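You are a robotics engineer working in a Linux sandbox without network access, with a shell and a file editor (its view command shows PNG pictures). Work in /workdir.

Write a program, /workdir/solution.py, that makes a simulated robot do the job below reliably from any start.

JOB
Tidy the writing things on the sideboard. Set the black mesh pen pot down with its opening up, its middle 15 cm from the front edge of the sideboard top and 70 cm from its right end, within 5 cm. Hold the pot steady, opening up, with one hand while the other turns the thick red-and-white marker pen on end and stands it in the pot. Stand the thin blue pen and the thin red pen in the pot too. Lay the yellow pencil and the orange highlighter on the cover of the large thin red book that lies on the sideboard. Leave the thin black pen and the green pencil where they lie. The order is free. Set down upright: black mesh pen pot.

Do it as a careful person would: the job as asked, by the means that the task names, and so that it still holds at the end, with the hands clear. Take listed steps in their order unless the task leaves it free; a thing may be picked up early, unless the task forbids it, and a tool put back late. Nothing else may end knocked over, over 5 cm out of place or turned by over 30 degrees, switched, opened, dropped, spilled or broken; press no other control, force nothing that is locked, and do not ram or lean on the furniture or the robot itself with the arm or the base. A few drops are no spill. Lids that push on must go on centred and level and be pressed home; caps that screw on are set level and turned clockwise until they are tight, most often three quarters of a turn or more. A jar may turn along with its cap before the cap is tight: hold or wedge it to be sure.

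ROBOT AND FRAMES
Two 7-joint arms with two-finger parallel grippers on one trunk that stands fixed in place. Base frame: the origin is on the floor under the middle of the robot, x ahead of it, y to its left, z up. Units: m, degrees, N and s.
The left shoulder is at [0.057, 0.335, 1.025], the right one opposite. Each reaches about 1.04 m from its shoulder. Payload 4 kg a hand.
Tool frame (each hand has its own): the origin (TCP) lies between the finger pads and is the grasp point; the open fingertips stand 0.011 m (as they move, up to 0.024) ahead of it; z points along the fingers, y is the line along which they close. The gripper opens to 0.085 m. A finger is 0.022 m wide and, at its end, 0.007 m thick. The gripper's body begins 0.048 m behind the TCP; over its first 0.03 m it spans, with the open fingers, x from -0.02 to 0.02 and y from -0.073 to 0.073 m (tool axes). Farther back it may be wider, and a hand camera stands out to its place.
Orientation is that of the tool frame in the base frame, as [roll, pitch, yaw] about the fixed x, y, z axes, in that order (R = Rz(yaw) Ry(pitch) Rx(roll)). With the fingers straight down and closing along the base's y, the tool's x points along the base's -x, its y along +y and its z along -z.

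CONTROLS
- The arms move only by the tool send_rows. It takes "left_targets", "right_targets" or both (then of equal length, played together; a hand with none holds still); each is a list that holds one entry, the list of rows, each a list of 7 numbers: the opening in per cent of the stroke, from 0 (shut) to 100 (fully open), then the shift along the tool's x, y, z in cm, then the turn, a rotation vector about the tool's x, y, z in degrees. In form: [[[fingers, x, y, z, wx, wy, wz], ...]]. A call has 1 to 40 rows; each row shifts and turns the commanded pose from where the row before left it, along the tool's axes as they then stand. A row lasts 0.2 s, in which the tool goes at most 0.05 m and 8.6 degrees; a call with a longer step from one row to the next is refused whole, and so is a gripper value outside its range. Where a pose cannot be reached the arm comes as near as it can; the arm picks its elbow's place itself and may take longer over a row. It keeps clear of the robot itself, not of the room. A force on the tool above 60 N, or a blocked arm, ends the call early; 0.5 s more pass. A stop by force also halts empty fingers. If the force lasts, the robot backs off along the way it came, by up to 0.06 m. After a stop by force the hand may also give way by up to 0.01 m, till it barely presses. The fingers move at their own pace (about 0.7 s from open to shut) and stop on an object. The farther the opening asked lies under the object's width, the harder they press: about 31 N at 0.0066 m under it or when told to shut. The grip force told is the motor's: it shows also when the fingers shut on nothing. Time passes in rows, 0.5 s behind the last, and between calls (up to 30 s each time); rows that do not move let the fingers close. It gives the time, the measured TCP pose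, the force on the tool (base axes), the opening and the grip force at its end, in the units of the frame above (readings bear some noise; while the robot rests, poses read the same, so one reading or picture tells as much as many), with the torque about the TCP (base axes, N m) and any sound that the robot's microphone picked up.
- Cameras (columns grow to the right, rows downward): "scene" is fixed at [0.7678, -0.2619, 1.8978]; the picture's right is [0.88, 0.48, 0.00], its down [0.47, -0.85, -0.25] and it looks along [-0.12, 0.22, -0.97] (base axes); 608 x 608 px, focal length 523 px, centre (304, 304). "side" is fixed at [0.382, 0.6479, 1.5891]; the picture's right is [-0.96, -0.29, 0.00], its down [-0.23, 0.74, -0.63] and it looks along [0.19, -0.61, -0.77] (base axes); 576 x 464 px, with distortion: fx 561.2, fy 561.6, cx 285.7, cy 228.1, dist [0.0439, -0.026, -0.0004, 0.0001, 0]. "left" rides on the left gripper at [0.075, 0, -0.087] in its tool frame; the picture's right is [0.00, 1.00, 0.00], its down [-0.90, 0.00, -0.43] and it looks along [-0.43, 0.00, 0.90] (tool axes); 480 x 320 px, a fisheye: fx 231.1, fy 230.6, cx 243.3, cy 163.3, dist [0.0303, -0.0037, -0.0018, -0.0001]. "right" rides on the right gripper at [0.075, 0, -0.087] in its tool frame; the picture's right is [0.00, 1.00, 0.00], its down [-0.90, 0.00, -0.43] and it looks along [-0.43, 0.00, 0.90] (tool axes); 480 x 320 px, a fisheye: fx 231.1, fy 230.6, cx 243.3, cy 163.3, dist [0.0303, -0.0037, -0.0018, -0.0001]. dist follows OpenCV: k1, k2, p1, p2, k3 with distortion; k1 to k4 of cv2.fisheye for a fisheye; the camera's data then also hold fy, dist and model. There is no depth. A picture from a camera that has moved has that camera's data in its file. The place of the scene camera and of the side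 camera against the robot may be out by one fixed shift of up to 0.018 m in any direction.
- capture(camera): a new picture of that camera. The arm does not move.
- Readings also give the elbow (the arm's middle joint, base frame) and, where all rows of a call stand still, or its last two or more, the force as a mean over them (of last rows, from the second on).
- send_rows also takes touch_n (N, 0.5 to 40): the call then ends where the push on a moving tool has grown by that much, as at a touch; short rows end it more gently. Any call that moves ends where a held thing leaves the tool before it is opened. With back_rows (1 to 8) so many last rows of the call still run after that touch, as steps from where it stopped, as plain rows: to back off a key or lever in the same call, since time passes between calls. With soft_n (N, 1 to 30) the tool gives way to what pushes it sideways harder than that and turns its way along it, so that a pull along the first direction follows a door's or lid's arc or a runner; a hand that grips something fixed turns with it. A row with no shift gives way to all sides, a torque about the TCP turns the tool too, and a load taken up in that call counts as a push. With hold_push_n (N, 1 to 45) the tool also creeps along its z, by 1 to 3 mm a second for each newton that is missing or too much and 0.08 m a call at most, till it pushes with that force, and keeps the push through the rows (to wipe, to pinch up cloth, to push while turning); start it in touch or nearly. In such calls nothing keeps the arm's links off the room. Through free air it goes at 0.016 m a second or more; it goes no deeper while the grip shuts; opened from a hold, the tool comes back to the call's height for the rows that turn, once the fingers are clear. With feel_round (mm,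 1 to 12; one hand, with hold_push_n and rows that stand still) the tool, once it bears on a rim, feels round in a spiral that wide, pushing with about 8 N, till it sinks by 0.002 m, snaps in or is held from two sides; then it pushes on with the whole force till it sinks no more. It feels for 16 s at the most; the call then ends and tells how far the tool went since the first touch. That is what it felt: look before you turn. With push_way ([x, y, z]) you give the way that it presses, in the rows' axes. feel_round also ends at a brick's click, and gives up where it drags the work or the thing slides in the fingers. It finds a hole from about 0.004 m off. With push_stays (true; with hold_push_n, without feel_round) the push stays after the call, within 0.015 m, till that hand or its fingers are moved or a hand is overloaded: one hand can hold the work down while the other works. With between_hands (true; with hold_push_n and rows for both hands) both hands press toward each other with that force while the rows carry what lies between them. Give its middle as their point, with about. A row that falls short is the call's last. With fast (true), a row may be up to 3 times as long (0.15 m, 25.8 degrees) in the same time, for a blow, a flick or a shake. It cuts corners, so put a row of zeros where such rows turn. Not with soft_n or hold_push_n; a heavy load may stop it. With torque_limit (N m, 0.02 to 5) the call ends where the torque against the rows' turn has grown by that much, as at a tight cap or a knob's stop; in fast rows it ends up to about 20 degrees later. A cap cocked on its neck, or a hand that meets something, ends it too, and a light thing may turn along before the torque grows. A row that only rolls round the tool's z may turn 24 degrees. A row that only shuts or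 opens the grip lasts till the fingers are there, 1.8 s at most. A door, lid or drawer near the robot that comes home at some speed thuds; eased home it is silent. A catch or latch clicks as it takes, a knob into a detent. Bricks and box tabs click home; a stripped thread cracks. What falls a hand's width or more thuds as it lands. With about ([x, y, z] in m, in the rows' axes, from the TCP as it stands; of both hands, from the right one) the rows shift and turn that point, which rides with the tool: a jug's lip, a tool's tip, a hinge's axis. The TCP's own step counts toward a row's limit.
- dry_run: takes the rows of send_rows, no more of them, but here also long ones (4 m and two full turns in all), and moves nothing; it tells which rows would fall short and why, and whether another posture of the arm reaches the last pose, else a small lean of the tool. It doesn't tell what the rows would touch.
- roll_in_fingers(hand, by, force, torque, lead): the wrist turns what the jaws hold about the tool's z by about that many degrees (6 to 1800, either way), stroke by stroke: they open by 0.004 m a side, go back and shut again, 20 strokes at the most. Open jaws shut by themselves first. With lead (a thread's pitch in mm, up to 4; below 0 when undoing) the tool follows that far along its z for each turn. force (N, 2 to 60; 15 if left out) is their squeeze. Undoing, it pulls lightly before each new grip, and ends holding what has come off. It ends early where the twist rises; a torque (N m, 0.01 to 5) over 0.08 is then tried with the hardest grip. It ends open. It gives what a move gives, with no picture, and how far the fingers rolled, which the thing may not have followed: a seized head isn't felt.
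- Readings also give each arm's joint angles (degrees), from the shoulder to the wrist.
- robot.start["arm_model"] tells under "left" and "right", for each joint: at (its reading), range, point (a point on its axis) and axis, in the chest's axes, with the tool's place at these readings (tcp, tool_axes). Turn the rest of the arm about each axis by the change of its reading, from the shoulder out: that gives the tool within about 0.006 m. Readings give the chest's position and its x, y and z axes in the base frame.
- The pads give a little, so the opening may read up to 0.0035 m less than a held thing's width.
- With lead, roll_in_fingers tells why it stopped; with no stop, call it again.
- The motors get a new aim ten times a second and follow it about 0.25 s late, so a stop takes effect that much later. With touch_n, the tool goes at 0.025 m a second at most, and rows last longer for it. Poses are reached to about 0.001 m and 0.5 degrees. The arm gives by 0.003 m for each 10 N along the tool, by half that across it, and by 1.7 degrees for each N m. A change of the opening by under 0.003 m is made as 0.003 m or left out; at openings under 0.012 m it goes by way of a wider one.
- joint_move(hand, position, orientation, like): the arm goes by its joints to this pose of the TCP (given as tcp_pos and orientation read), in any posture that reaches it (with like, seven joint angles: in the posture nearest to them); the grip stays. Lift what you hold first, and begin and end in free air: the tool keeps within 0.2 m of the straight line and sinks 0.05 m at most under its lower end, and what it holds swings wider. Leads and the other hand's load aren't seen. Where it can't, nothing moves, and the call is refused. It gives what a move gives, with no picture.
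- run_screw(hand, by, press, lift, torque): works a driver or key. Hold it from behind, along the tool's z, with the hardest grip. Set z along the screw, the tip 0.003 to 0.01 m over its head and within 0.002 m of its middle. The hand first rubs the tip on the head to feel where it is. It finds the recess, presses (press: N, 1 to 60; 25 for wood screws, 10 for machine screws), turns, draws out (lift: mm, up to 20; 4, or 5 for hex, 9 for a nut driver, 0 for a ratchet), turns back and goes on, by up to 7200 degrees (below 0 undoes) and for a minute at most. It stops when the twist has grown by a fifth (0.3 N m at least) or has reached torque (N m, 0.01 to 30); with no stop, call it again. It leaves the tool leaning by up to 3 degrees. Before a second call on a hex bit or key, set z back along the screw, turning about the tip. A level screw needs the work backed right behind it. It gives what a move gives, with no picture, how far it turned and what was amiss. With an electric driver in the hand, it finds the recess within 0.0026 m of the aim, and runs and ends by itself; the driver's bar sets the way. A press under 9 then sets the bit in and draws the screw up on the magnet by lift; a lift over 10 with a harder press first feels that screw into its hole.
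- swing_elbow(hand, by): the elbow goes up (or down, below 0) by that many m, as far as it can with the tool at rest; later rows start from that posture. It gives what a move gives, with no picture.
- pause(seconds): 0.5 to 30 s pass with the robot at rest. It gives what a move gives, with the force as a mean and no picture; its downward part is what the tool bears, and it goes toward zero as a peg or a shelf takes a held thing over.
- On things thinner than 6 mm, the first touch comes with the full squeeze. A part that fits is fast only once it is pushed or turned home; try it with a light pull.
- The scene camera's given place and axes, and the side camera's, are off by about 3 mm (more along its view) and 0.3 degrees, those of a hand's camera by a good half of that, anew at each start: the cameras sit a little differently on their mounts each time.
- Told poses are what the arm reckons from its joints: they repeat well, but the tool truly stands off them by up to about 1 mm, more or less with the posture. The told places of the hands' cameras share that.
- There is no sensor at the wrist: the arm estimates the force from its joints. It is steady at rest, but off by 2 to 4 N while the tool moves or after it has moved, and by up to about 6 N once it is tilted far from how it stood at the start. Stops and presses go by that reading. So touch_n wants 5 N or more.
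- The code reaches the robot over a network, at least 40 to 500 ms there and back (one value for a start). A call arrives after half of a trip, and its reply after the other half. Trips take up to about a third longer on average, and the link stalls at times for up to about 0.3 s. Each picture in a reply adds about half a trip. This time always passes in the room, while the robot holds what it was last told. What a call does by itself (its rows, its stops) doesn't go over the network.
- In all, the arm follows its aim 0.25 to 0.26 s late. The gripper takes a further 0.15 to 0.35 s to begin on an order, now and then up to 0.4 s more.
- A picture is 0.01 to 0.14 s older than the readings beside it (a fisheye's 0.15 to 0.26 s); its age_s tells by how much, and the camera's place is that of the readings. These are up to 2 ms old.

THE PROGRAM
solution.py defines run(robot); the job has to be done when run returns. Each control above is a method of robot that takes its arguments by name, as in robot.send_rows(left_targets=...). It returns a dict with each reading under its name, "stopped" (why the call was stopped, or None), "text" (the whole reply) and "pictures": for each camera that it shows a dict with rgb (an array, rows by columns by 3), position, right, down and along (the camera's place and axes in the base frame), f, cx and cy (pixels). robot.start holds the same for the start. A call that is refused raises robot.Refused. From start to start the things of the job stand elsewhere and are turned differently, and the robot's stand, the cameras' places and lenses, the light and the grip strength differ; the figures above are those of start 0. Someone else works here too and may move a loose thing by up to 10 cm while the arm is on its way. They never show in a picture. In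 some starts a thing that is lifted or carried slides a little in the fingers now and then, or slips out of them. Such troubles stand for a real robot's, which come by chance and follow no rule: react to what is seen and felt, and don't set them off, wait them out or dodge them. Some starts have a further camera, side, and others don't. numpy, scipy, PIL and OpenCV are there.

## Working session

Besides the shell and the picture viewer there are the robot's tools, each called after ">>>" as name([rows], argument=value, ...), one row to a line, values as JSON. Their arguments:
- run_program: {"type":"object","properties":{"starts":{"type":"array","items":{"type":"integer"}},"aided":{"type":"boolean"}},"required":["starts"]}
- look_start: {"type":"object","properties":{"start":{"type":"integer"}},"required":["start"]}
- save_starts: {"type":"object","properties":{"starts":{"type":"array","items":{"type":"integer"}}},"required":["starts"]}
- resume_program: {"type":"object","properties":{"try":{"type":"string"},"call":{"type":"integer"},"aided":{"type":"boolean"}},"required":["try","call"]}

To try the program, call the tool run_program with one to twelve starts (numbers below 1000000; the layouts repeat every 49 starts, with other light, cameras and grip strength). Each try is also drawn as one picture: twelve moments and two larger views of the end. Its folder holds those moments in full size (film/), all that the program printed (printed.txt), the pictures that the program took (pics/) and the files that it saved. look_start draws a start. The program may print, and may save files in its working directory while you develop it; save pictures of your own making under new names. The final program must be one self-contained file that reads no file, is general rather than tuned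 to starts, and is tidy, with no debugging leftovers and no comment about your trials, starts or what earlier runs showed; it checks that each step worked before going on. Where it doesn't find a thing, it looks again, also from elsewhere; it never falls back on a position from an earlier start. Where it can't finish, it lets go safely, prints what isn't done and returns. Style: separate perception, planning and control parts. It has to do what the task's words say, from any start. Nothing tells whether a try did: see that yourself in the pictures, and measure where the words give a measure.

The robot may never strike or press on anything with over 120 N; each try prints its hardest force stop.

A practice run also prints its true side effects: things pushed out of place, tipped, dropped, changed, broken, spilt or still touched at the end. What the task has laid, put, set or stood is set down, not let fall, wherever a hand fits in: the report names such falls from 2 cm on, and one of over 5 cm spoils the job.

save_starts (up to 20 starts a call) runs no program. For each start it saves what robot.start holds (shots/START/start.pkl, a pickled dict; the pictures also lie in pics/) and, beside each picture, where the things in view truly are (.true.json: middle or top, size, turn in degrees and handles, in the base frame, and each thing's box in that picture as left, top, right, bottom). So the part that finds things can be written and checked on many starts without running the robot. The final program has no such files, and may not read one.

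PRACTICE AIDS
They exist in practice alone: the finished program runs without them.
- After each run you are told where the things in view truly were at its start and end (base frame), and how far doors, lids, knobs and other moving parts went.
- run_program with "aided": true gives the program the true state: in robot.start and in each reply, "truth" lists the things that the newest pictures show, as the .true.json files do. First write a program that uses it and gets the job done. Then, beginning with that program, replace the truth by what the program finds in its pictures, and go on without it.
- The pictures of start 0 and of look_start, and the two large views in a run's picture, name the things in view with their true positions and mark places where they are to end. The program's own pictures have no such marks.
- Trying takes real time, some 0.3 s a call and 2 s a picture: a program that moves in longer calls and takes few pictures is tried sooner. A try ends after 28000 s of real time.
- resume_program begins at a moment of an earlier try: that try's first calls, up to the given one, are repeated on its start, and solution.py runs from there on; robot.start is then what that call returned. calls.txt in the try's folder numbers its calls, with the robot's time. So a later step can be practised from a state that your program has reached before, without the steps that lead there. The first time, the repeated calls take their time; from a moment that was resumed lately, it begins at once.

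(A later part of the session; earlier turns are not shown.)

View /workdir/runs/008_start0/film.png

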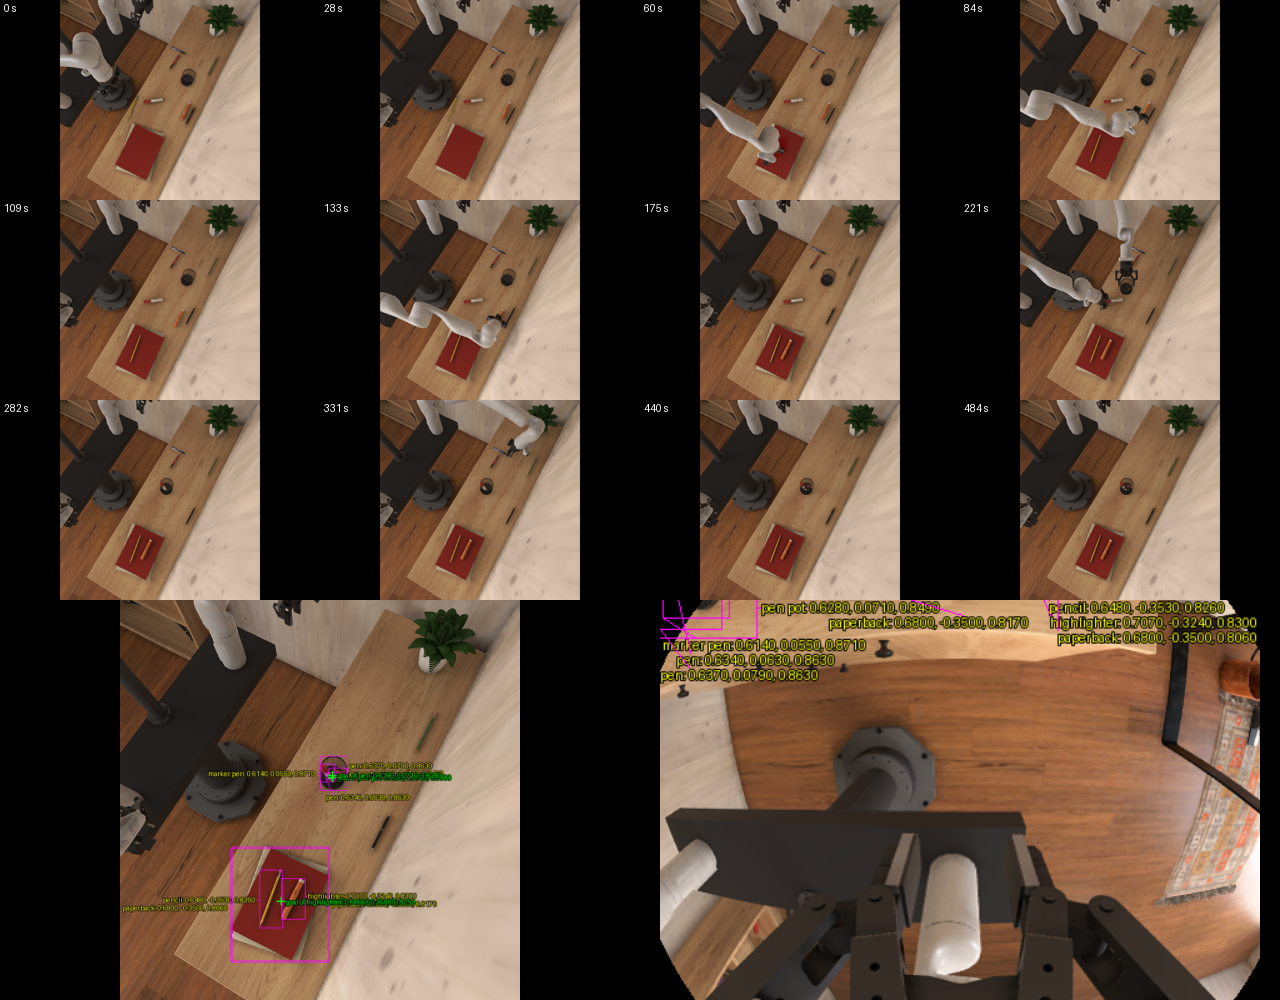

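```bash
cd /workdir && ls && wc -l src/* && cat src/00_head.py src/10_geometry.py
```

```text
__pycache__
dev
pics
runs
shots
solution.py
src
start0
   66 src/00_head.py
  349 src/10_geometry.py
  393 src/20_perception.py
  368 src/30_planning.py
  625 src/40_control.py
 1801 total
"""Tidy the writing things on the sideboard.

The file has four parts: geometry and the robot's shape, perception, planning and control.
Lengths are in metres, angles in degrees, and places in the robot's base frame.
"""
import copy
import itertools
from dataclasses import dataclass, field, replace
from functools import partial

import cv2
import numpy as np
from scipy.optimize import least_squares
from scipy.spatial import cKDTree
from scipy.spatial.transform import Rotation

# ======================================================================================
# The job and the shapes of its things
# ======================================================================================

POT_FROM_FRONT = 0.15
POT_FROM_RIGHT = 0.70

TOP_HEIGHT = 0.80
WITHIN_REACH = (0.55, 0.85, -0.45, 0.45)
POT_RADIUS = 0.040
POT_INNER_RADIUS = 0.0365
POT_HEIGHT = 0.098
POT_FLOOR = 0.004
BOOK_SIZE = (0.20, 0.26)
BOOK_TOP = 0.022
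PLANT_HEIGHT = 0.25


@dataclass(frozen=True)
class Kind:
    """A pen-shaped thing. Its bands are (colour, from, to) along the axis, measured from the middle."""
    length: float
    radius: float
    bands: tuple


def ballpoint(colour):
    return Kind(0.142, 0.005, ((colour, -0.060, 0.021), ("dark", 0.021, 0.053)))


def pencil(colour):
    return Kind(0.172, 0.004, ((colour, -0.067, 0.067),))


KINDS = {
    "marker": Kind(0.135, 0.0085, (("white", -0.059, 0.020), ("red", 0.023, 0.066), ("red", -0.0675, -0.059))),
    "blue pen": ballpoint("blue"),
    "red pen": ballpoint("red"),
    "black pen": Kind(0.142, 0.005, (("dark", -0.056, 0.056),)),
    "yellow pencil": pencil("yellow"),
    "green pencil": pencil("green"),
    "highlighter": Kind(0.122, 0.0085, (("orange", -0.051, 0.061), ("white", -0.060, -0.052))),
}
FOR_THE_BOOK = ("yellow pencil", "highlighter")
THIN_PENS = ("blue pen", "red pen")
FOR_THE_POT = ("marker", *THIN_PENS)
HANDS = ("left", "right")
OTHER = {"left": "right", "right": "left"}


# ======================================================================================
# Geometry, the robot's shape and the model of the sideboard
# ======================================================================================

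UP = np.array([0.0, 0.0, 1.0])
AHEAD = np.array([1.0, 0.0, 0.0])
LEFTWARD = np.array([0.0, 1.0, 0.0])
FINGERS_DOWN = np.diag([1.0, -1.0, -1.0])

STROKE = 0.085
PAD_HALF_WIDTH = 0.011
PAD_THICKNESS = 0.007
PAD_SPHERES = 24
WRIST_BEHIND_TCP = 0.309


def unit(vectors):
    return vectors / (np.linalg.norm(vectors, axis=-1, keepdims=True) + 1e-12)


def heading(degrees):
    angle = np.radians(degrees)
    return np.stack([np.cos(angle), np.sin(angle), 0 * angle], -1)


def bearing(vector):
    return float(np.degrees(np.arctan2(vector[1], vector[0])))


def wrapped(degrees):
    return (degrees + 180) % 360 - 180


def turn(axis, degrees):
    return Rotation.from_rotvec(np.radians(degrees) * np.asarray(axis)).as_matrix()


def angle_between(first, second):
    return float(np.degrees(np.arccos(np.clip((np.trace(first.T @ second) - 1) / 2, -1, 1))))


def level_distance(first, second):
    return float(np.linalg.norm((first - second)[:2]))


def plane_grid(low, high, z, step):
    xs, ys = np.meshgrid(np.arange(low[0], high[0], step), np.arange(low[1], high[1], step), indexing="ij")
    return np.dstack([xs, ys, np.full_like(xs, z)])


def tool_axes(yaw, tilt):
    """The camera's side faces yaw, and the fingers swing from straight down toward it by tilt."""
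    return turn(UP, yaw) @ turn(LEFTWARD, -tilt) @ FINGERS_DOWN


@dataclass(frozen=True)
class Pose:
    position: np.ndarray
    axes: np.ndarray

    def to_base(self, points):
        return self.position + points @ self.axes.T

    def to_tool(self, points):
        return (points - self.position) @ self.axes

    def shifted(self, shift):
        return Pose(self.position + shift, self.axes)

    def backed(self, distance):
        return self.shifted(-distance * self.axes[:, 2])

    def yaw_and_lean(self):
        """The orientation as a turn about the vertical and a lean that turns with it."""
        rotation = Rotation.from_matrix(self.axes @ FINGERS_DOWN)
        _, _, z, w = rotation.as_quat()
        yaw = 2 * np.arctan2(z, w)
        return np.degrees(yaw), (Rotation.from_rotvec(-yaw * UP) * rotation).as_rotvec()


def blend(start, end, fractions, long_way=False):
    """Orientations between those of two poses. What the hand holds level stays level."""
    (yaw_a, lean_a), (yaw_b, lean_b) = start.yaw_and_lean(), end.yaw_and_lean()
    change = wrapped(yaw_b - yaw_a)
    if long_way:
        change -= np.copysign(360, change)
    part = np.asarray(fractions)[:, None]
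    yaws = Rotation.from_rotvec(np.radians(yaw_a + part * change) * UP)
    return (yaws * Rotation.from_rotvec(lean_a + part * (lean_b - lean_a))).as_matrix() @ FINGERS_DOWN


def leg(start, end, step=0.03, via=None, long_way=False):
    """Poses from just after start to end, each one row from the last; straight, or curved toward via."""
    middle = (start.position + end.position) / 2 if via is None else via
    control = 2 * middle - (start.position + end.position) / 2
    speed = 2 * max(np.linalg.norm(control - start.position), np.linalg.norm(end.position - control))
    coarse = blend(start, end, np.linspace(0, 1, 9), long_way)
    turning = 8 * max(angle_between(a, b) for a, b in zip(coarse, coarse[1:]))
    count = max(1, int(np.ceil(max(speed / step, turning / min(6.0, 300 * step)))))
    t = np.arange(1, count + 1)[:, None] / count
    positions = (1 - t) ** 2 * start.position + 2 * t * (1 - t) * control + t ** 2 * end.position
    return [Pose(p, axes) for p, axes in zip(positions, blend(start, end, t[:, 0], long_way))]


def fingertip_lead(opening):
    """How far the fingertips stand ahead of the TCP."""
    return float(np.interp(opening, (0.0, 0.017, 0.026, 0.043, 0.06, STROKE),
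                           (0.0239, 0.0241, 0.0238, 0.0218, 0.0185, 0.0108)))


def fingertip_drop(axes, opening):
    """How far the lowest corner of the fingers lies under the TCP."""
    corner = (PAD_HALF_WIDTH, opening / 2 + PAD_THICKNESS)
    return float(np.abs(axes[2, :2]) @ corner - axes[2, 2] * fingertip_lead(opening))


def hand_spheres(opening):
    """The hand as rows of (x, y, z, radius) in the tool frame; the pads come first."""
    half, tip = opening / 2, fingertip_lead(opening)
    knuckle = np.array([0, np.interp(opening, (0, STROKE), (0.054, 0.064)),
                        np.interp(opening, (0, STROKE), (-0.063, -0.084)), 0.012])
    joint = np.array([0, half + 0.024, tip - 0.045, 0.012])
    pad = [(x, half + 0.0035, tip - back, 0.0038) for x in (-0.0075, 0, 0.0075)
           for back in (0.0035, 0.012, 0.021, 0.030)]
    links = [joint + (knuckle - joint) * t for t in (0, 0.25, 0.5, 0.75, 1)]
    links += [(0, half + 0.007, tip - back, 0.006) for back in (0.016, 0.024, 0.032)]
    links += [(x, half + 0.008, tip - 0.044, 0.009) for x in (-0.007, 0.007)]
    links += [(x, (half + 0.018) / 2, (tip - 0.12) / 2, 0.011) for x in (-0.009, 0.009)]
    links += [(0, 0.018, -0.069, 0.023), (0, 0.036, -0.085, 0.016), (0.057, 0.028, -0.152, 0.025)]
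    body = [(0.081, 0, -0.099, 0.019), (0.053, 0, -0.115, 0.013), (-0.042, 0, -0.101, 0.023)]
    body += [(0, 0, z, 0.040) for z in (-0.118, -0.145, -0.175, -0.205, -0.235)] + [(0, 0, -0.27, 0.046)]
    mirror = np.array([1, -1, 1, 1])
    return np.vstack([pad, np.array(pad) * mirror, links, np.array(links) * mirror, body])


def placed(spheres, poses):
    """Spheres given in the tool frame, at each of the poses."""
    centres = np.array([pose.position for pose in poses])[:, None] + \
        spheres[:, :3] @ np.array([pose.axes.T for pose in poses])
    return np.dstack([centres, np.broadcast_to(spheres[:, 3], centres.shape[:2])])


class Arm:
    """Kinematics of one arm, to foresee the postures through which a path takes it."""

    def __init__(self, model, chest_position, chest_axes):
        chest = Pose(np.array(chest_position), np.array(chest_axes).T)
        self.readings = np.array(model["at"])
        self.limits = np.array(model["range"])
        self.points = chest.to_base(np.array(model["point"]))
        self.joint_axes = unit(np.array(model["axis"]) @ chest.axes.T)
        self.tool = Pose(chest.to_base(np.array(model["tcp"])), chest.axes @ np.array(model["tool_axes"]).T)
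        self.shoulder = self.points[1]

    def forward(self, joints):
        turns = Rotation.from_rotvec(self.joint_axes * np.radians(joints - self.readings)[:, None]).as_matrix()
        rotation, shift = np.eye(3), np.zeros(3)
        points, axes = np.empty((7, 3)), np.empty((7, 3))
        for i in range(7):
            points[i], axes[i] = rotation @ self.points[i] + shift, rotation @ self.joint_axes[i]
            rotation = rotation @ turns[i]
            shift = points[i] - rotation @ self.points[i]
        return Pose(rotation @ self.tool.position + shift, rotation @ self.tool.axes), points, axes

    def stretch(self, pose):
        """The distance from the shoulder to the wrist."""
        return float(np.linalg.norm(pose.backed(WRIST_BEHIND_TCP).position - self.shoulder))

    def follow(self, joints, path):
        """The postures along a path, by least joint motion; None if the arm falls short."""
        postures = []
        for target in path:
            for _ in range(12):
                pose, points, axes = self.forward(joints)
                twist = target.axes @ pose.axes.T
                spin = (twist - twist.T)[(2, 0, 1), (1, 2, 0)] / 2
                error = np.concatenate([target.position - pose.position, spin])
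                if np.abs(error).max() < 0.001:
                    break
                jacobian = np.vstack([np.cross(axes, pose.position - points).T, axes.T])
                step = jacobian.T @ np.linalg.solve(jacobian @ jacobian.T + 0.0004 * np.eye(6), error)
                joints = joints + np.degrees(step)
            spare = np.minimum(joints - self.limits[:, 0], self.limits[:, 1] - joints)
            if np.abs(error).max() > 0.003 or spare.min() < 3:
                return None
            postures.append(joints)
        return postures

    def link_spheres(self, joints):
        _, points, _ = self.forward(joints)
        upper = np.linspace(points[1], points[3], 9)
        fore = np.linspace(points[3], points[5], 8)[1:]
        return np.column_stack([np.vstack([upper, fore]), [0.056] * 8 + [0.068] + [0.05] * 6 + [0.058]])

    def spheres(self, joints, opening):
        return np.vstack([self.link_spheres(joints), placed(hand_spheres(opening), [self.forward(joints)[0]])[0]])


@dataclass(frozen=True)
class Rod:
    """A pen-shaped thing, in the base frame or, while it is held, in the tool frame."""
    name: str
    centre: np.ndarray
    axis: np.ndarray

    @property
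    def kind(self):
        return KINDS[self.name]

    def points(self, count):
        return self.centre + np.linspace(-0.5, 0.5, count)[:, None] * self.kind.length * self.axis

    def spheres(self, count=15):
        return np.column_stack([self.points(count), np.full(count, self.kind.radius)])

    def distance(self, points):
        offset = points - self.centre
        reach = self.kind.length / 2 - self.kind.radius / 2
        along = np.clip(offset @ self.axis, -reach, reach)[..., None]
        return np.linalg.norm(offset - along * self.axis, axis=-1) - self.kind.radius

    def offset_from(self, other):
        """How far this thing's ends are from those of another, whichever way round that lies."""
        ends, others = self.points(2), other.points(2)
        return min(np.linalg.norm(ends - others[::way], axis=1).max() for way in (1, -1))

    def to_tool(self, pose):
        return Rod(self.name, pose.to_tool(self.centre), self.axis @ pose.axes)

    def to_base(self, pose):
        return Rod(self.name, pose.to_base(self.centre), pose.axes @ self.axis)


@dataclass(frozen=True)
class Book:
    """The middle of the red cover and the direction of its long side."""
    centre: np.ndarray
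    axis: np.ndarray

    def margin(self, points):
        """How far inside the cover's outline the points are."""
        offset = points - self.centre
        return np.minimum(BOOK_SIZE[1] / 2 - np.abs(offset @ self.axis),
                          BOOK_SIZE[0] / 2 - np.abs(offset @ np.cross(UP, self.axis)))


@dataclass
class World:
    """The sideboard's top and what is known to be on it. A wall stands behind it and one to its left."""
    front: float
    back: float
    right: float
    left: float
    pot: np.ndarray = None
    book: Book = None
    lying: dict = field(default_factory=dict)
    standing: dict = field(default_factory=dict)
    plant: np.ndarray = field(default_factory=lambda: np.empty((0, 2)))

    @property
    def pot_goal(self):
        return np.array([self.front + POT_FROM_FRONT, self.right + POT_FROM_RIGHT, TOP_HEIGHT])

    def margin(self, points):
        """How far inside the top's outline the points are."""
        x, y = points[..., 0], points[..., 1]
        return np.minimum.reduce([x - self.front, self.back - x, y - self.right, self.left - y])

    def at_rest(self, kind, places, axes):
        """Centres and axes of things that lie over these places: on the top, on the book or against its edge."""
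        centres = np.column_stack([places[:, :2], np.full(len(places), TOP_HEIGHT + kind.radius)])
        if self.book is None:
            return centres, axes
        along = np.linspace(-0.5, 0.5, 21)[:, None] * kind.length
        over = self.book.margin(centres[:, None] + along * axes[:, None]) > 0
        on_book = over[:, 10]
        slope = np.where(on_book, 0, BOOK_TOP / (kind.length * (1.001 - over.mean(1))))
        slope *= over[:, -1].astype(float) - over[:, 0]
        centres[:, 2] += np.where(on_book, BOOK_TOP, np.abs(slope) * kind.length / 2)
        return centres, unit(axes + slope[:, None] * UP)

    def is_on_book(self, name):
        rod = self.lying.get(name)
        return rod is not None and self.book is not None and self.book.margin(rod.points(2)).min() > 0.003

    def without(self, name):
        return replace(self, lying={key: rod for key, rod in self.lying.items() if key != name})

    def without_pot(self):
        return replace(self, pot=None, standing={})

    def move_pot(self, foot):
        self.standing = {name: replace(rod, centre=rod.centre + foot - self.pot) for name, rod in self.standing.items()}
        self.pot = foot

    def with_pot_at(self, foot):
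        world = replace(self)
        world.move_pot(foot)
        return world

    def is_taken(self, rod):
        """Whether another thing is known to lie where this one seems to."""
        others = (other for other in self.lying.values() if other.name != rod.name)
        return any(np.mean(other.distance(rod.points(15)) < 0) > 0.3 for other in others)

    def tall_spheres(self):
        """The pot, what stands in it and the plant, which hide the top from a camera."""
        spheres = [(*place, TOP_HEIGHT + share * PLANT_HEIGHT, 0.035) for place in self.plant for share in (0.3, 0.6)]
        if self.pot is not None:
            spheres += [(*(self.pot + z * UP), POT_RADIUS) for z in (0.015, 0.05, 0.085)]
        return np.vstack([np.reshape(spheres, (-1, 4))] + [rod.spheres() for rod in self.standing.values()])

    def covering_spheres(self):
        """The tall things and the books."""
        if self.book is None:
            return self.tall_spheres()
        across = np.cross(UP, self.book.axis)
        centres = [self.book.centre + a * self.book.axis + b * across
                   for a in np.linspace(-0.12, 0.12, 7) for b in np.linspace(-0.09, 0.09, 5)]
        return np.vstack([self.tall_spheres(), np.column_stack([centres, np.full(len(centres), 0.04)])])

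    def bare_wood(self):
        """Points on the top beside the book."""
        points = plane_grid((self.front + 0.01, self.right), (self.back - 0.02, self.left), TOP_HEIGHT, 0.012).reshape(-1, 3)
        return points if self.book is None else points[self.book.margin(points) < -0.03]

    def clearance(self, spheres, resting=None):
        """The least room around the spheres of each row, beyond the margin that each obstacle is given.

        The spheres picked by resting may come down on the top or the book.
        """
        points, radii = spheres[..., :3], spheres[..., 3]
        height = points[..., 2] - TOP_HEIGHT
        support = height - 0.003
        if self.book is not None:
            support = np.minimum(support, np.maximum(-self.book.margin(points) - 0.003, height - BOOK_TOP - 0.003))
        if resting is not None:
            support[..., resting] = 1.0
        gaps = [support, self.back - points[..., 0] - 0.006, self.left - points[..., 1] - 0.01]
        gaps += [rod.distance(points) - 0.002 for rod in (*self.lying.values(), *self.standing.values())]
        if self.pot is not None:
            beside = np.linalg.norm(points[..., :2] - self.pot[:2], axis=-1) - POT_RADIUS
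            gaps.append(np.hypot(np.maximum(beside, 0), np.maximum(height - POT_HEIGHT, 0)) - 0.003)
        if len(self.plant):
            beside = cKDTree(self.plant).query(points[..., :2], distance_upper_bound=0.2)[0]
            gaps.append(np.maximum(beside - 0.015, height - PLANT_HEIGHT))
        return (np.minimum.reduce(gaps) - radii).min(-1)
```

```bash
cd /workdir && cat src/20_perception.py
```

```text
# ======================================================================================
# Perception
# ======================================================================================

# Colours relative to the sideboard's wood, as log ratios: (brightness, red / green, green / blue).
COLOURS = {
    "red": (-0.55, 0.70, -0.21),
    "blue": (-0.40, -0.45, -0.70),
    "yellow": (-0.12, -0.04, 0.62),
    "orange": (-0.21, 0.33, 0.22),
    "white": (0.28, -0.18, -0.26),
    "dark": (-1.10, -0.12, -0.20),
    "green": (-0.55, -0.50, 0.17),
}
COLOUR_WEIGHTS = np.array([0.5, 1.0, 1.0], np.float32)
UNSEEN_SCORE = 0.25
ROD_FOUND, ROD_GONE = 0.28, 0.12
POT_FOUND = 0.36
STANDING_FOUND = 0.15
HELD_FOUND = 0.45
CLOSE_RANGE = 0.33


class View:
    """A picture with its camera model, the part that the robot hides, and maps of the colours sought."""

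    def __init__(self, picture, shift=(0.0, 0.0, 0.0)):
        self.rgb = np.asarray(picture["rgb"])
        self.position = np.asarray(picture["position"], float) + shift
        self.axes = np.array([picture["right"], picture["down"], picture["along"]], float)
        self.focal = np.array([picture["f"], picture.get("fy", picture["f"])], float)
        self.centre = np.array([picture["cx"], picture["cy"]], float) - 0.5
        self.fisheye = picture.get("model") == "fisheye"
        self.dist = picture.get("dist")
        self.log_rgb = np.log(self.rgb.astype(np.float32) + 12)
        self.clear = np.ones(self.rgb.shape[:2], np.float32)
        if self.fisheye:
            rows, cols = np.indices(self.clear.shape)
            off_axis = np.hypot(cols - self.centre[0], rows - self.centre[1]) / self.focal[0]
            self.clear[off_axis > 1.08] = 0
        self.wood = self.tone = None
        self._maps = {}

    def project(self, points):
        local = (np.asarray(points) - self.position) @ self.axes.T
        xy, depth = local[..., :2], local[..., 2:]
        if self.fisheye:
            radius = np.linalg.norm(xy, axis=-1, keepdims=True) + 1e-9
            angle = np.arctan2(radius, depth)
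            xy = xy / radius * angle * np.polyval([*self.dist[::-1], 1.0], np.minimum(angle, 1.3) ** 2)
        else:
            xy = xy / np.maximum(depth, 1e-3)
            if self.dist is not None:
                k1, k2, p1, p2, k3 = self.dist
                r2 = np.minimum((xy ** 2).sum(-1, keepdims=True), 1.5)
                tangential = np.array([p2, p1])
                xy = xy * (np.polyval([k3, k2, k1, 1.0], r2) + 2 * (xy @ tangential)[..., None]) + r2 * tangential
        return (xy * self.focal + self.centre).astype(np.float32)

    @staticmethod
    def read(layer, pixels):
        """The layer's values at the pixels; zero outside the picture."""
        flat = pixels.reshape(-1, 2)
        padded = np.pad(flat, ((0, -len(flat) % 1024), (0, 0))).reshape(-1, 1024, 2)
        values = cv2.remap(layer, padded, None, cv2.INTER_LINEAR)
        return values.reshape(-1, *layer.shape[2:])[:len(flat)].reshape(pixels.shape[:-1] + layer.shape[2:])

    def sample(self, layer, points):
        """The layer's values where the points appear, and which of them are in sight."""
        pixels = self.project(points)
        return self.read(layer, pixels), self.read(self.clear, pixels) > 0.99

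    def share_seen(self, points):
        return float(self.read(self.clear, self.project(points)).mean())

    def is_close(self, point):
        return np.linalg.norm(point - self.position) < CLOSE_RANGE

    def hiding(self, spheres):
        """This view with what lies behind the spheres marked as unseen."""
        view = copy.copy(self)
        view.clear = self.clear.copy()
        rays = spheres[:, :3] - self.position
        distances = np.linalg.norm(rays, axis=1)
        cosines = rays @ self.axes[2] / distances
        ahead = (cosines > 0.3) & (distances > 1.3 * spheres[:, 3])
        sizes = 1.05 * self.focal[0] * spheres[ahead, 3] / distances[ahead] / np.sqrt(cosines[ahead])
        for (u, v), size in zip(self.project(spheres[ahead, :3]), sizes):
            cv2.circle(view.clear, (int(u), int(v)), int(size) + 1, 0, -1)
        return view

    def balance(self, wood_points, fallback=None):
        """Take the colour of the wood from these points, so that light and colour cast drop out."""
        nearest_first = wood_points[np.argsort(np.linalg.norm(wood_points - self.position, axis=1))]
        samples, seen = self.sample(self.log_rgb, nearest_first)
        samples = samples[seen][:500 if self.fisheye else None]
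        woody = (np.abs(samples[:, 0] - samples[:, 1] - 0.25) < 0.25) & (samples[:, 1] - samples[:, 2] > 0.12)
        samples = samples[woody & (samples[:, 1] > 4.0)]
        if len(samples) >= 30:
            self.wood = np.median(samples, axis=0)
        else:
            self.wood = np.median(self.log_rgb, axis=(0, 1)) if fallback is None else fallback
        ratio = self.log_rgb - self.wood
        self.tone = np.dstack([ratio.mean(2), ratio[..., 0] - ratio[..., 1], ratio[..., 1] - ratio[..., 2]])
        self._maps = {}

    def colour_map(self, name):
        """From 0 to 1, how much each pixel has that colour; mixtures with wood count in part."""
        if name not in self._maps:
            target = np.array(COLOURS[name], np.float32) * COLOUR_WEIGHTS
            size = float(np.linalg.norm(target))
            tone = self.tone * COLOUR_WEIGHTS
            along = tone @ (target / size)
            across = np.maximum((tone ** 2).sum(2) - along ** 2, 0)
            spread = 0.07 + 0.33 * np.maximum(along, 0)
            self._maps[name] = np.clip((along / size - 0.15) / 0.7, 0, 1) * np.exp(-(across / spread ** 2) ** 2)
        return self._maps[name]


def search_grid(world, z, step, around=None, reach=0.2):
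    """A grid over the whole top, or over its part around a place."""
    low, high = np.array([world.front - 0.02, world.right]), np.array([world.back, world.left])
    if around is not None:
        middle = np.clip(around[:2], low, high)
        low, high = np.maximum(low, middle - reach), np.minimum(high, middle + reach)
    return plane_grid(low, high, z, step)


def disc(size):
    return cv2.getStructuringElement(cv2.MORPH_ELLIPSE, (size, size))


def peaks(layer, spacing, threshold, most):
    """Indices of the strongest places of a layer, one at most in each block of spacing x spacing cells."""
    rows, cols = (n // spacing for n in layer.shape)
    blocks = layer[:rows * spacing, :cols * spacing].reshape(rows, spacing, cols, spacing).swapaxes(1, 2)
    blocks = blocks.reshape(rows * cols, spacing * spacing)
    order = np.argsort(-blocks.max(1))[:most]
    order = order[blocks[order].max(1) > threshold]
    inner = blocks[order].argmax(1)
    return order // cols * spacing + inner // spacing, order % cols * spacing + inner % spacing


def climb(score, trials, keep, steps, rounds=12):
    """Pattern search from the best few of the trials; gives the best parameters and their score."""
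    trials = np.asarray(trials, float)
    best = trials[np.argsort(-score(trials))[:keep]]
    count, size = best.shape
    moves = np.array(sorted(itertools.product((0, -1, 1), repeat=size), key=np.count_nonzero)) * steps
    scale = np.ones(count)
    for _ in range(rounds):
        trials = best[:, None] + moves * scale[:, None, None]
        scores = score(trials.reshape(-1, size)).reshape(count, -1)
        choice = scores.argmax(1)
        best = trials[np.arange(count), choice]
        scale[choice == 0] *= 0.5
    winner = scores.max(1).argmax()
    return best[winner], float(scores[winner].max())


def with_turns(places, turns):
    return np.column_stack([np.repeat(places[:, :2], len(turns), 0), np.tile(turns, len(places))])


def rod_score(view, kind, centres, axes, flanks=1.0):
    """How well a thing of this kind, at each of the poses given, explains the picture (1 at best)."""
    sideways = unit(np.cross(axes, centres - view.position))
    aside = np.array([-0.55, 0, 0.55, -1, 1]) * kind.radius + [0, 0, 0, -0.0045, 0.0045]
    nearer = np.array([0.83, 1, 0.83, 0, 0]) * kind.radius
    lanes = centres[:, None] + aside[:, None] * sideways[:, None] + nearer[:, None] * np.cross(axes, sideways)[:, None]
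    total, weights = 0.0, 0.0
    for colour, start, end in kind.bands:
        count = max(2, int((end - start) / 0.005))
        along = start + (np.arange(count) + 0.5) / count * (end - start)
        value, seen = view.sample(view.colour_map(colour), lanes[:, None] + along[:, None, None] * axes[:, None, None])
        contrast = value[..., :3].mean(-1) - flanks * (value * seen)[..., 3:].max(-1)
        band = np.where(seen[..., 1], contrast, UNSEEN_SCORE).mean(-1)
        total = total + (end - start) * np.log(np.maximum(band, 0) + 0.1)
        weights += end - start
    return np.exp(total / weights) - 0.1


def find_lying(view, world, name, around=None):
    """The best match for a thing that lies on the top or the book, and its score."""
    kind = KINDS[name]
    colour, start, end = kind.bands[0]
    grid = search_grid(world, TOP_HEIGHT + kind.radius, 0.002, around)
    if world.book is not None:
        grid[..., 2] += BOOK_TOP * (world.book.margin(grid) > 0)
    layer, seen = view.sample(view.colour_map(colour), grid)
    layer = cv2.morphologyEx(cv2.GaussianBlur(layer * seen, (0, 0), 1.2), cv2.MORPH_TOPHAT, disc(15))
    seeds = grid[peaks(layer, 5, 0.15, 120 if around is None else 60)]
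    if not len(seeds):
        return None, 0.0

    def poses(p):
        axes = heading(p[:, 2])
        return world.at_rest(kind, p[:, :2] - (start + end) / 2 * axes[:, :2], axes)

    best, quality = climb(lambda p: rod_score(view, kind, *poses(p)), with_turns(seeds, np.arange(0, 360, 5.0)),
                          10, (0.003, 0.003, 2.5))
    centres, axes = poses(best[None])
    return Rod(name, centres[0], axes[0]), quality


def find_standing(views, pot, name):
    """The best match for a pen that stands on the pot's floor and leans on its rim, and its score."""
    kind = KINDS[name]
    free = POT_INNER_RADIUS - kind.radius
    floor = plane_grid((-free, -free), (free, free), 0, 0.006).reshape(-1, 3)
    trials = with_turns(floor[np.linalg.norm(floor, axis=1) < free], np.arange(0, 360, 10.0))

    def poses(p, way):
        inward = np.minimum(1, free / (np.linalg.norm(p[:, :2], axis=1, keepdims=True) + 1e-9))
        feet = pot + np.column_stack([p[:, :2] * inward, np.full(len(p), POT_FLOOR)])
        rising = unit(pot + free * heading(p[:, 2]) + POT_HEIGHT * UP - feet)
        return feet + kind.length / 2 * rising, way * rising

    matches = []
    for way in (1, -1):
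        best, quality = climb(lambda p: np.mean([rod_score(v, kind, *poses(p, way), 0.5) for v in views], axis=0),
                              trials, 5, (0.003, 0.003, 5.0), 8)
        centres, axes = poses(best[None], way)
        matches.append((Rod(name, centres[0], axes[0]), quality))
    return max(matches, key=lambda match: match[1])


def find_held(view, tool, held):
    """Where a held pen now sits in the fingers, seen by that hand's camera, and how well that matches."""
    kind = held.kind
    eye = tool.to_tool(view.position)
    angles = np.radians(np.arange(-66, 15, 0.4))
    rays = np.column_stack([np.sin(angles), 0 * angles, np.cos(angles)])
    lanes = tool.to_base(eye * (1, 0, 1) + 0.13 * rays + np.array([-0.4, 0, 0.4])[:, None, None] * kind.radius * LEFTWARD)
    evidence = [view.read(view.colour_map(colour), view.project(lanes)).mean(0) - 0.4 for colour, _, _ in kind.bands]
    across = np.cross(LEFTWARD, held.axis)
    grip = held.centre - (held.centre @ held.axis) * held.axis

    def poses(p):
        twist = np.radians(p[:, 2:])
        axes = np.cos(twist) * held.axis + np.sin(twist) * across
        return grip + p[:, 1:2] * across + (held.centre @ held.axis + p[:, :1]) * axes, axes

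    def match(p):
        centres, axes = poses(p)
        normals = np.cross(LEFTWARD, axes)
        height = ((eye - centres) * normals).sum(1, keepdims=True)
        distance = -(height - np.sign(height) * kind.radius) / (normals @ rays.T + 1e-9)
        along = ((eye - centres) * axes).sum(1, keepdims=True) + distance * (axes @ rays.T)
        covered = [(along > start) & (along < end) & (distance > 0) for _, start, end in kind.bands]
        return sum(inside @ value for inside, value in zip(covered, evidence)), sum(covered).sum(1)

    def score(p):
        return match(p)[0] - np.abs(p / (0.004, 0.0015, 3.0)).sum(1)

    trials = list(itertools.product(np.arange(-0.03, 0.031, 0.003), (-0.004, 0, 0.004), np.arange(-45, 46, 3.0)))
    best, _ = climb(score, trials, 6, (0.0015, 0.001, 1.5), 6)
    (centres, axes), (total, count) = poses(best[None]), match(best[None])
    return Rod(held.name, centres[0], axes[0]), float(total[0] / max(count[0], 20) + 0.4)


def pot_score(view, feet):
    """How well an upright pot with the middle of its foot at each of these places explains the picture."""
    radial = heading(np.arange(0, 360, 7.5))
    darkness = np.clip(-view.tone[..., 0] - 0.25, 0, 0.9) / 0.9 * (view.tone[..., 1] < 0.3)

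    def dark(points):
        value, seen = view.sample(darkness, points)
        return np.where(seen, value, UNSEEN_SCORE)

    rim = feet[:, None] + (POT_RADIUS - 0.001) * radial + (POT_HEIGHT - 0.003) * UP
    aside = 0.0055 * unit(np.cross(np.cross(UP, radial), rim - view.position))
    rim_contrast = (dark(rim) - (dark(rim + aside) + dark(rim - aside)) / 2).mean(1)
    floor = feet[:, None] + POT_FLOOR * UP
    inside = np.mean([dark(floor + r * radial).mean(1) for r in (0.015, 0.028, 0.036)], axis=0)
    outside = dark(floor + (POT_RADIUS + 0.008) * radial).mean(1)
    return rim_contrast + 0.5 * (inside - outside)


def find_pot(view, world):
    """The middle of the upright pot's foot, and the score of that match."""
    grid = search_grid(world, TOP_HEIGHT, 0.004, world.pot)
    layer, seen = view.sample(view.colour_map("dark"), grid)
    seeds = grid[peaks(cv2.blur(layer * seen, (13, 13)), 3, 0.3, 40)]
    if world.pot is not None:
        seeds = np.vstack([seeds, world.pot])
    if not len(seeds):
        return None, 0.0
    around = plane_grid((-0.008, -0.008), (0.009, 0.009), 0, 0.004).reshape(-1, 3)
    best, quality = climb(lambda p: pot_score(view, np.column_stack([p, np.full(len(p), TOP_HEIGHT)])),
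                          (seeds[:, None] + around).reshape(-1, 3)[:, :2], 5, (0.002, 0.002), 8)
    return np.array([*best, TOP_HEIGHT]), quality


def find_book(view, world):
    """The red cover. Where its edges are out of sight, it is taken to lie as near to its last place as fits."""
    step, last = 0.004, world.book
    grid = search_grid(world, TOP_HEIGHT + BOOK_TOP, step, None if last is None else last.centre, 0.3)
    tone, seen = view.sample(view.tone, grid)
    red = cv2.morphologyEx(((tone[..., 1] > 0.2) & (tone[..., 2] < -0.05)).astype(np.uint8), cv2.MORPH_OPEN, disc(3))
    evidence = np.where(red > 0, 1.0, -0.7 * (tone[..., 2] > -0.14)).astype(np.float32) * seen
    cover = plane_grid(-np.array(BOOK_SIZE) / 2 + step / 2, np.array(BOOK_SIZE) / 2, 0, step).reshape(-1, 3)

    def match(p):
        axes = heading(p[:, 2])[:, None, :2]
        points = p[:, None, :2] + cover[:, 1:2] * axes + cover[:, :1] * axes[..., ::-1] * (1, -1)
        return view.read(evidence, ((points - grid[0, 0, :2]) / step)[..., ::-1].astype(np.float32)).mean(1)

    trials = with_turns(grid[peaks(cv2.blur(evidence, (45, 45)), 6, 0.1, 8)], np.arange(0, 180, 15.0))
    if last is None:
        if not len(trials):
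            return None
        best, quality = climb(match, trials, 3, (0.008, 0.008, 4.0), 16)
        return Book(np.array([*best[:2], TOP_HEIGHT + BOOK_TOP]), heading(best[2])) if quality > 0.6 else None
    known = np.array([*last.centre[:2], bearing(last.axis)])

    def score(p):
        return match(p) - 0.4 * np.linalg.norm(p[:, :2] - known[:2], axis=1) - 0.0004 * np.abs(wrapped(2 * (p[:, 2] - known[2])))

    best, _ = climb(score, np.vstack([known, trials]), 3, (0.008, 0.008, 4.0), 16)
    if match(best[None])[0] < max(0.15, match(known[None])[0] + 0.015):
        return last
    return Book(np.array([*best[:2], TOP_HEIGHT + BOOK_TOP]), heading(best[2]))


def find_plant(view, world):
    """Places over which leaves stand."""
    grid = search_grid(world, TOP_HEIGHT + 0.6 * PLANT_HEIGHT, 0.004)
    tone, seen = view.sample(view.tone, grid)
    leaves = ((tone[..., 1] < -0.35) & (tone[..., 2] > -0.15) & (tone[..., 0] < -0.4) & seen).astype(np.uint8)
    leaves = cv2.morphologyEx(leaves, cv2.MORPH_OPEN, disc(5))
    return grid[::5, ::5][leaves[::5, ::5] > 0][:, :2]


def find_edge(view, inside, outward, span, reach):
    """Where the wood ends on the way outward from a point on it, or None."""
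    step = 0.002
    distances = np.arange(0, reach, step)
    lanes = np.linspace(-span, span, 121)[:, None, None] * np.cross(UP, outward)
    tone, seen = view.sample(view.tone, inside + lanes + distances[:, None] * outward)
    tone = cv2.GaussianBlur(tone, (5, 1), 1.0)
    enough = seen.sum(0) >= 15
    if not enough.any():
        return None
    profile = np.full((len(distances), 3), np.nan)
    profile[enough] = np.nanmedian(np.where(seen[..., None], tone, np.nan)[:, enough], axis=0)
    profile *= (0.5, 1.5, 1.0)
    for i in range(8, len(profile) - 8):
        wood, beyond = profile[i - 8], profile[i:i + 20][enough[i:i + 20]]
        if np.linalg.norm(wood) < 0.2 and np.linalg.norm(profile[i] - wood) > 0.15 and \
                np.median(np.linalg.norm(beyond - wood, axis=1)) > 0.15:
            slope = np.nan_to_num(np.linalg.norm(profile[i - 4:i + 8] - profile[i - 6:i + 6], axis=1))
            return inside + (i - 5 + slope.argmax()) * step * outward
    return None


def camera_shift(position, seen, true):
    """The shift of a camera that moves the places where it saw things to their true places."""
    seen, true = np.array(seen), np.array(true)

    def misfit(shift):
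        stretch = 1 + shift[2] / (position[2] - seen[:, 2:])
        moved = position[:2] + shift[:2] + (seen[:, :2] - position[:2]) * stretch
        return np.append((moved - true[:, :2]).ravel(), 0.1 * shift)

    return least_squares(misfit, np.zeros(3), loss="soft_l1", f_scale=0.003).x


def update_pot(world, view):
    """Bring the pot's place up to date, and tell whether the view shows it."""
    foot, quality = find_pot(view, world)
    if quality >= POT_FOUND:
        if world.pot is None:
            world.pot = foot
        elif view.is_close(foot) or level_distance(foot, world.pot) > 0.008:
            world.move_pot(foot)
        return True
    return False


def update_lying(world, view, name):
    """Bring a lying thing's place up to date, and tell whether the view shows it."""
    last = world.lying.get(name)
    rod, quality = find_lying(view, world, name, None if last is None else last.centre)
    if quality >= ROD_FOUND and view.share_seen(rod.points(15)) > 0.55 and not world.is_taken(rod):
        whole = view.share_seen(rod.points(15)) > 0.85
        if last is None or view.is_close(rod.centre) and whole or rod.offset_from(last) > (0.01 if whole else 0.025):
            world.lying[name] = rod
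        return True
    if last is not None and view.share_seen(last.points(15)) > 0.85 and view.is_close(last.centre) and \
            rod_score(view, last.kind, last.centre[None], last.axis[None])[0] < ROD_GONE:
        del world.lying[name]
    return False
```

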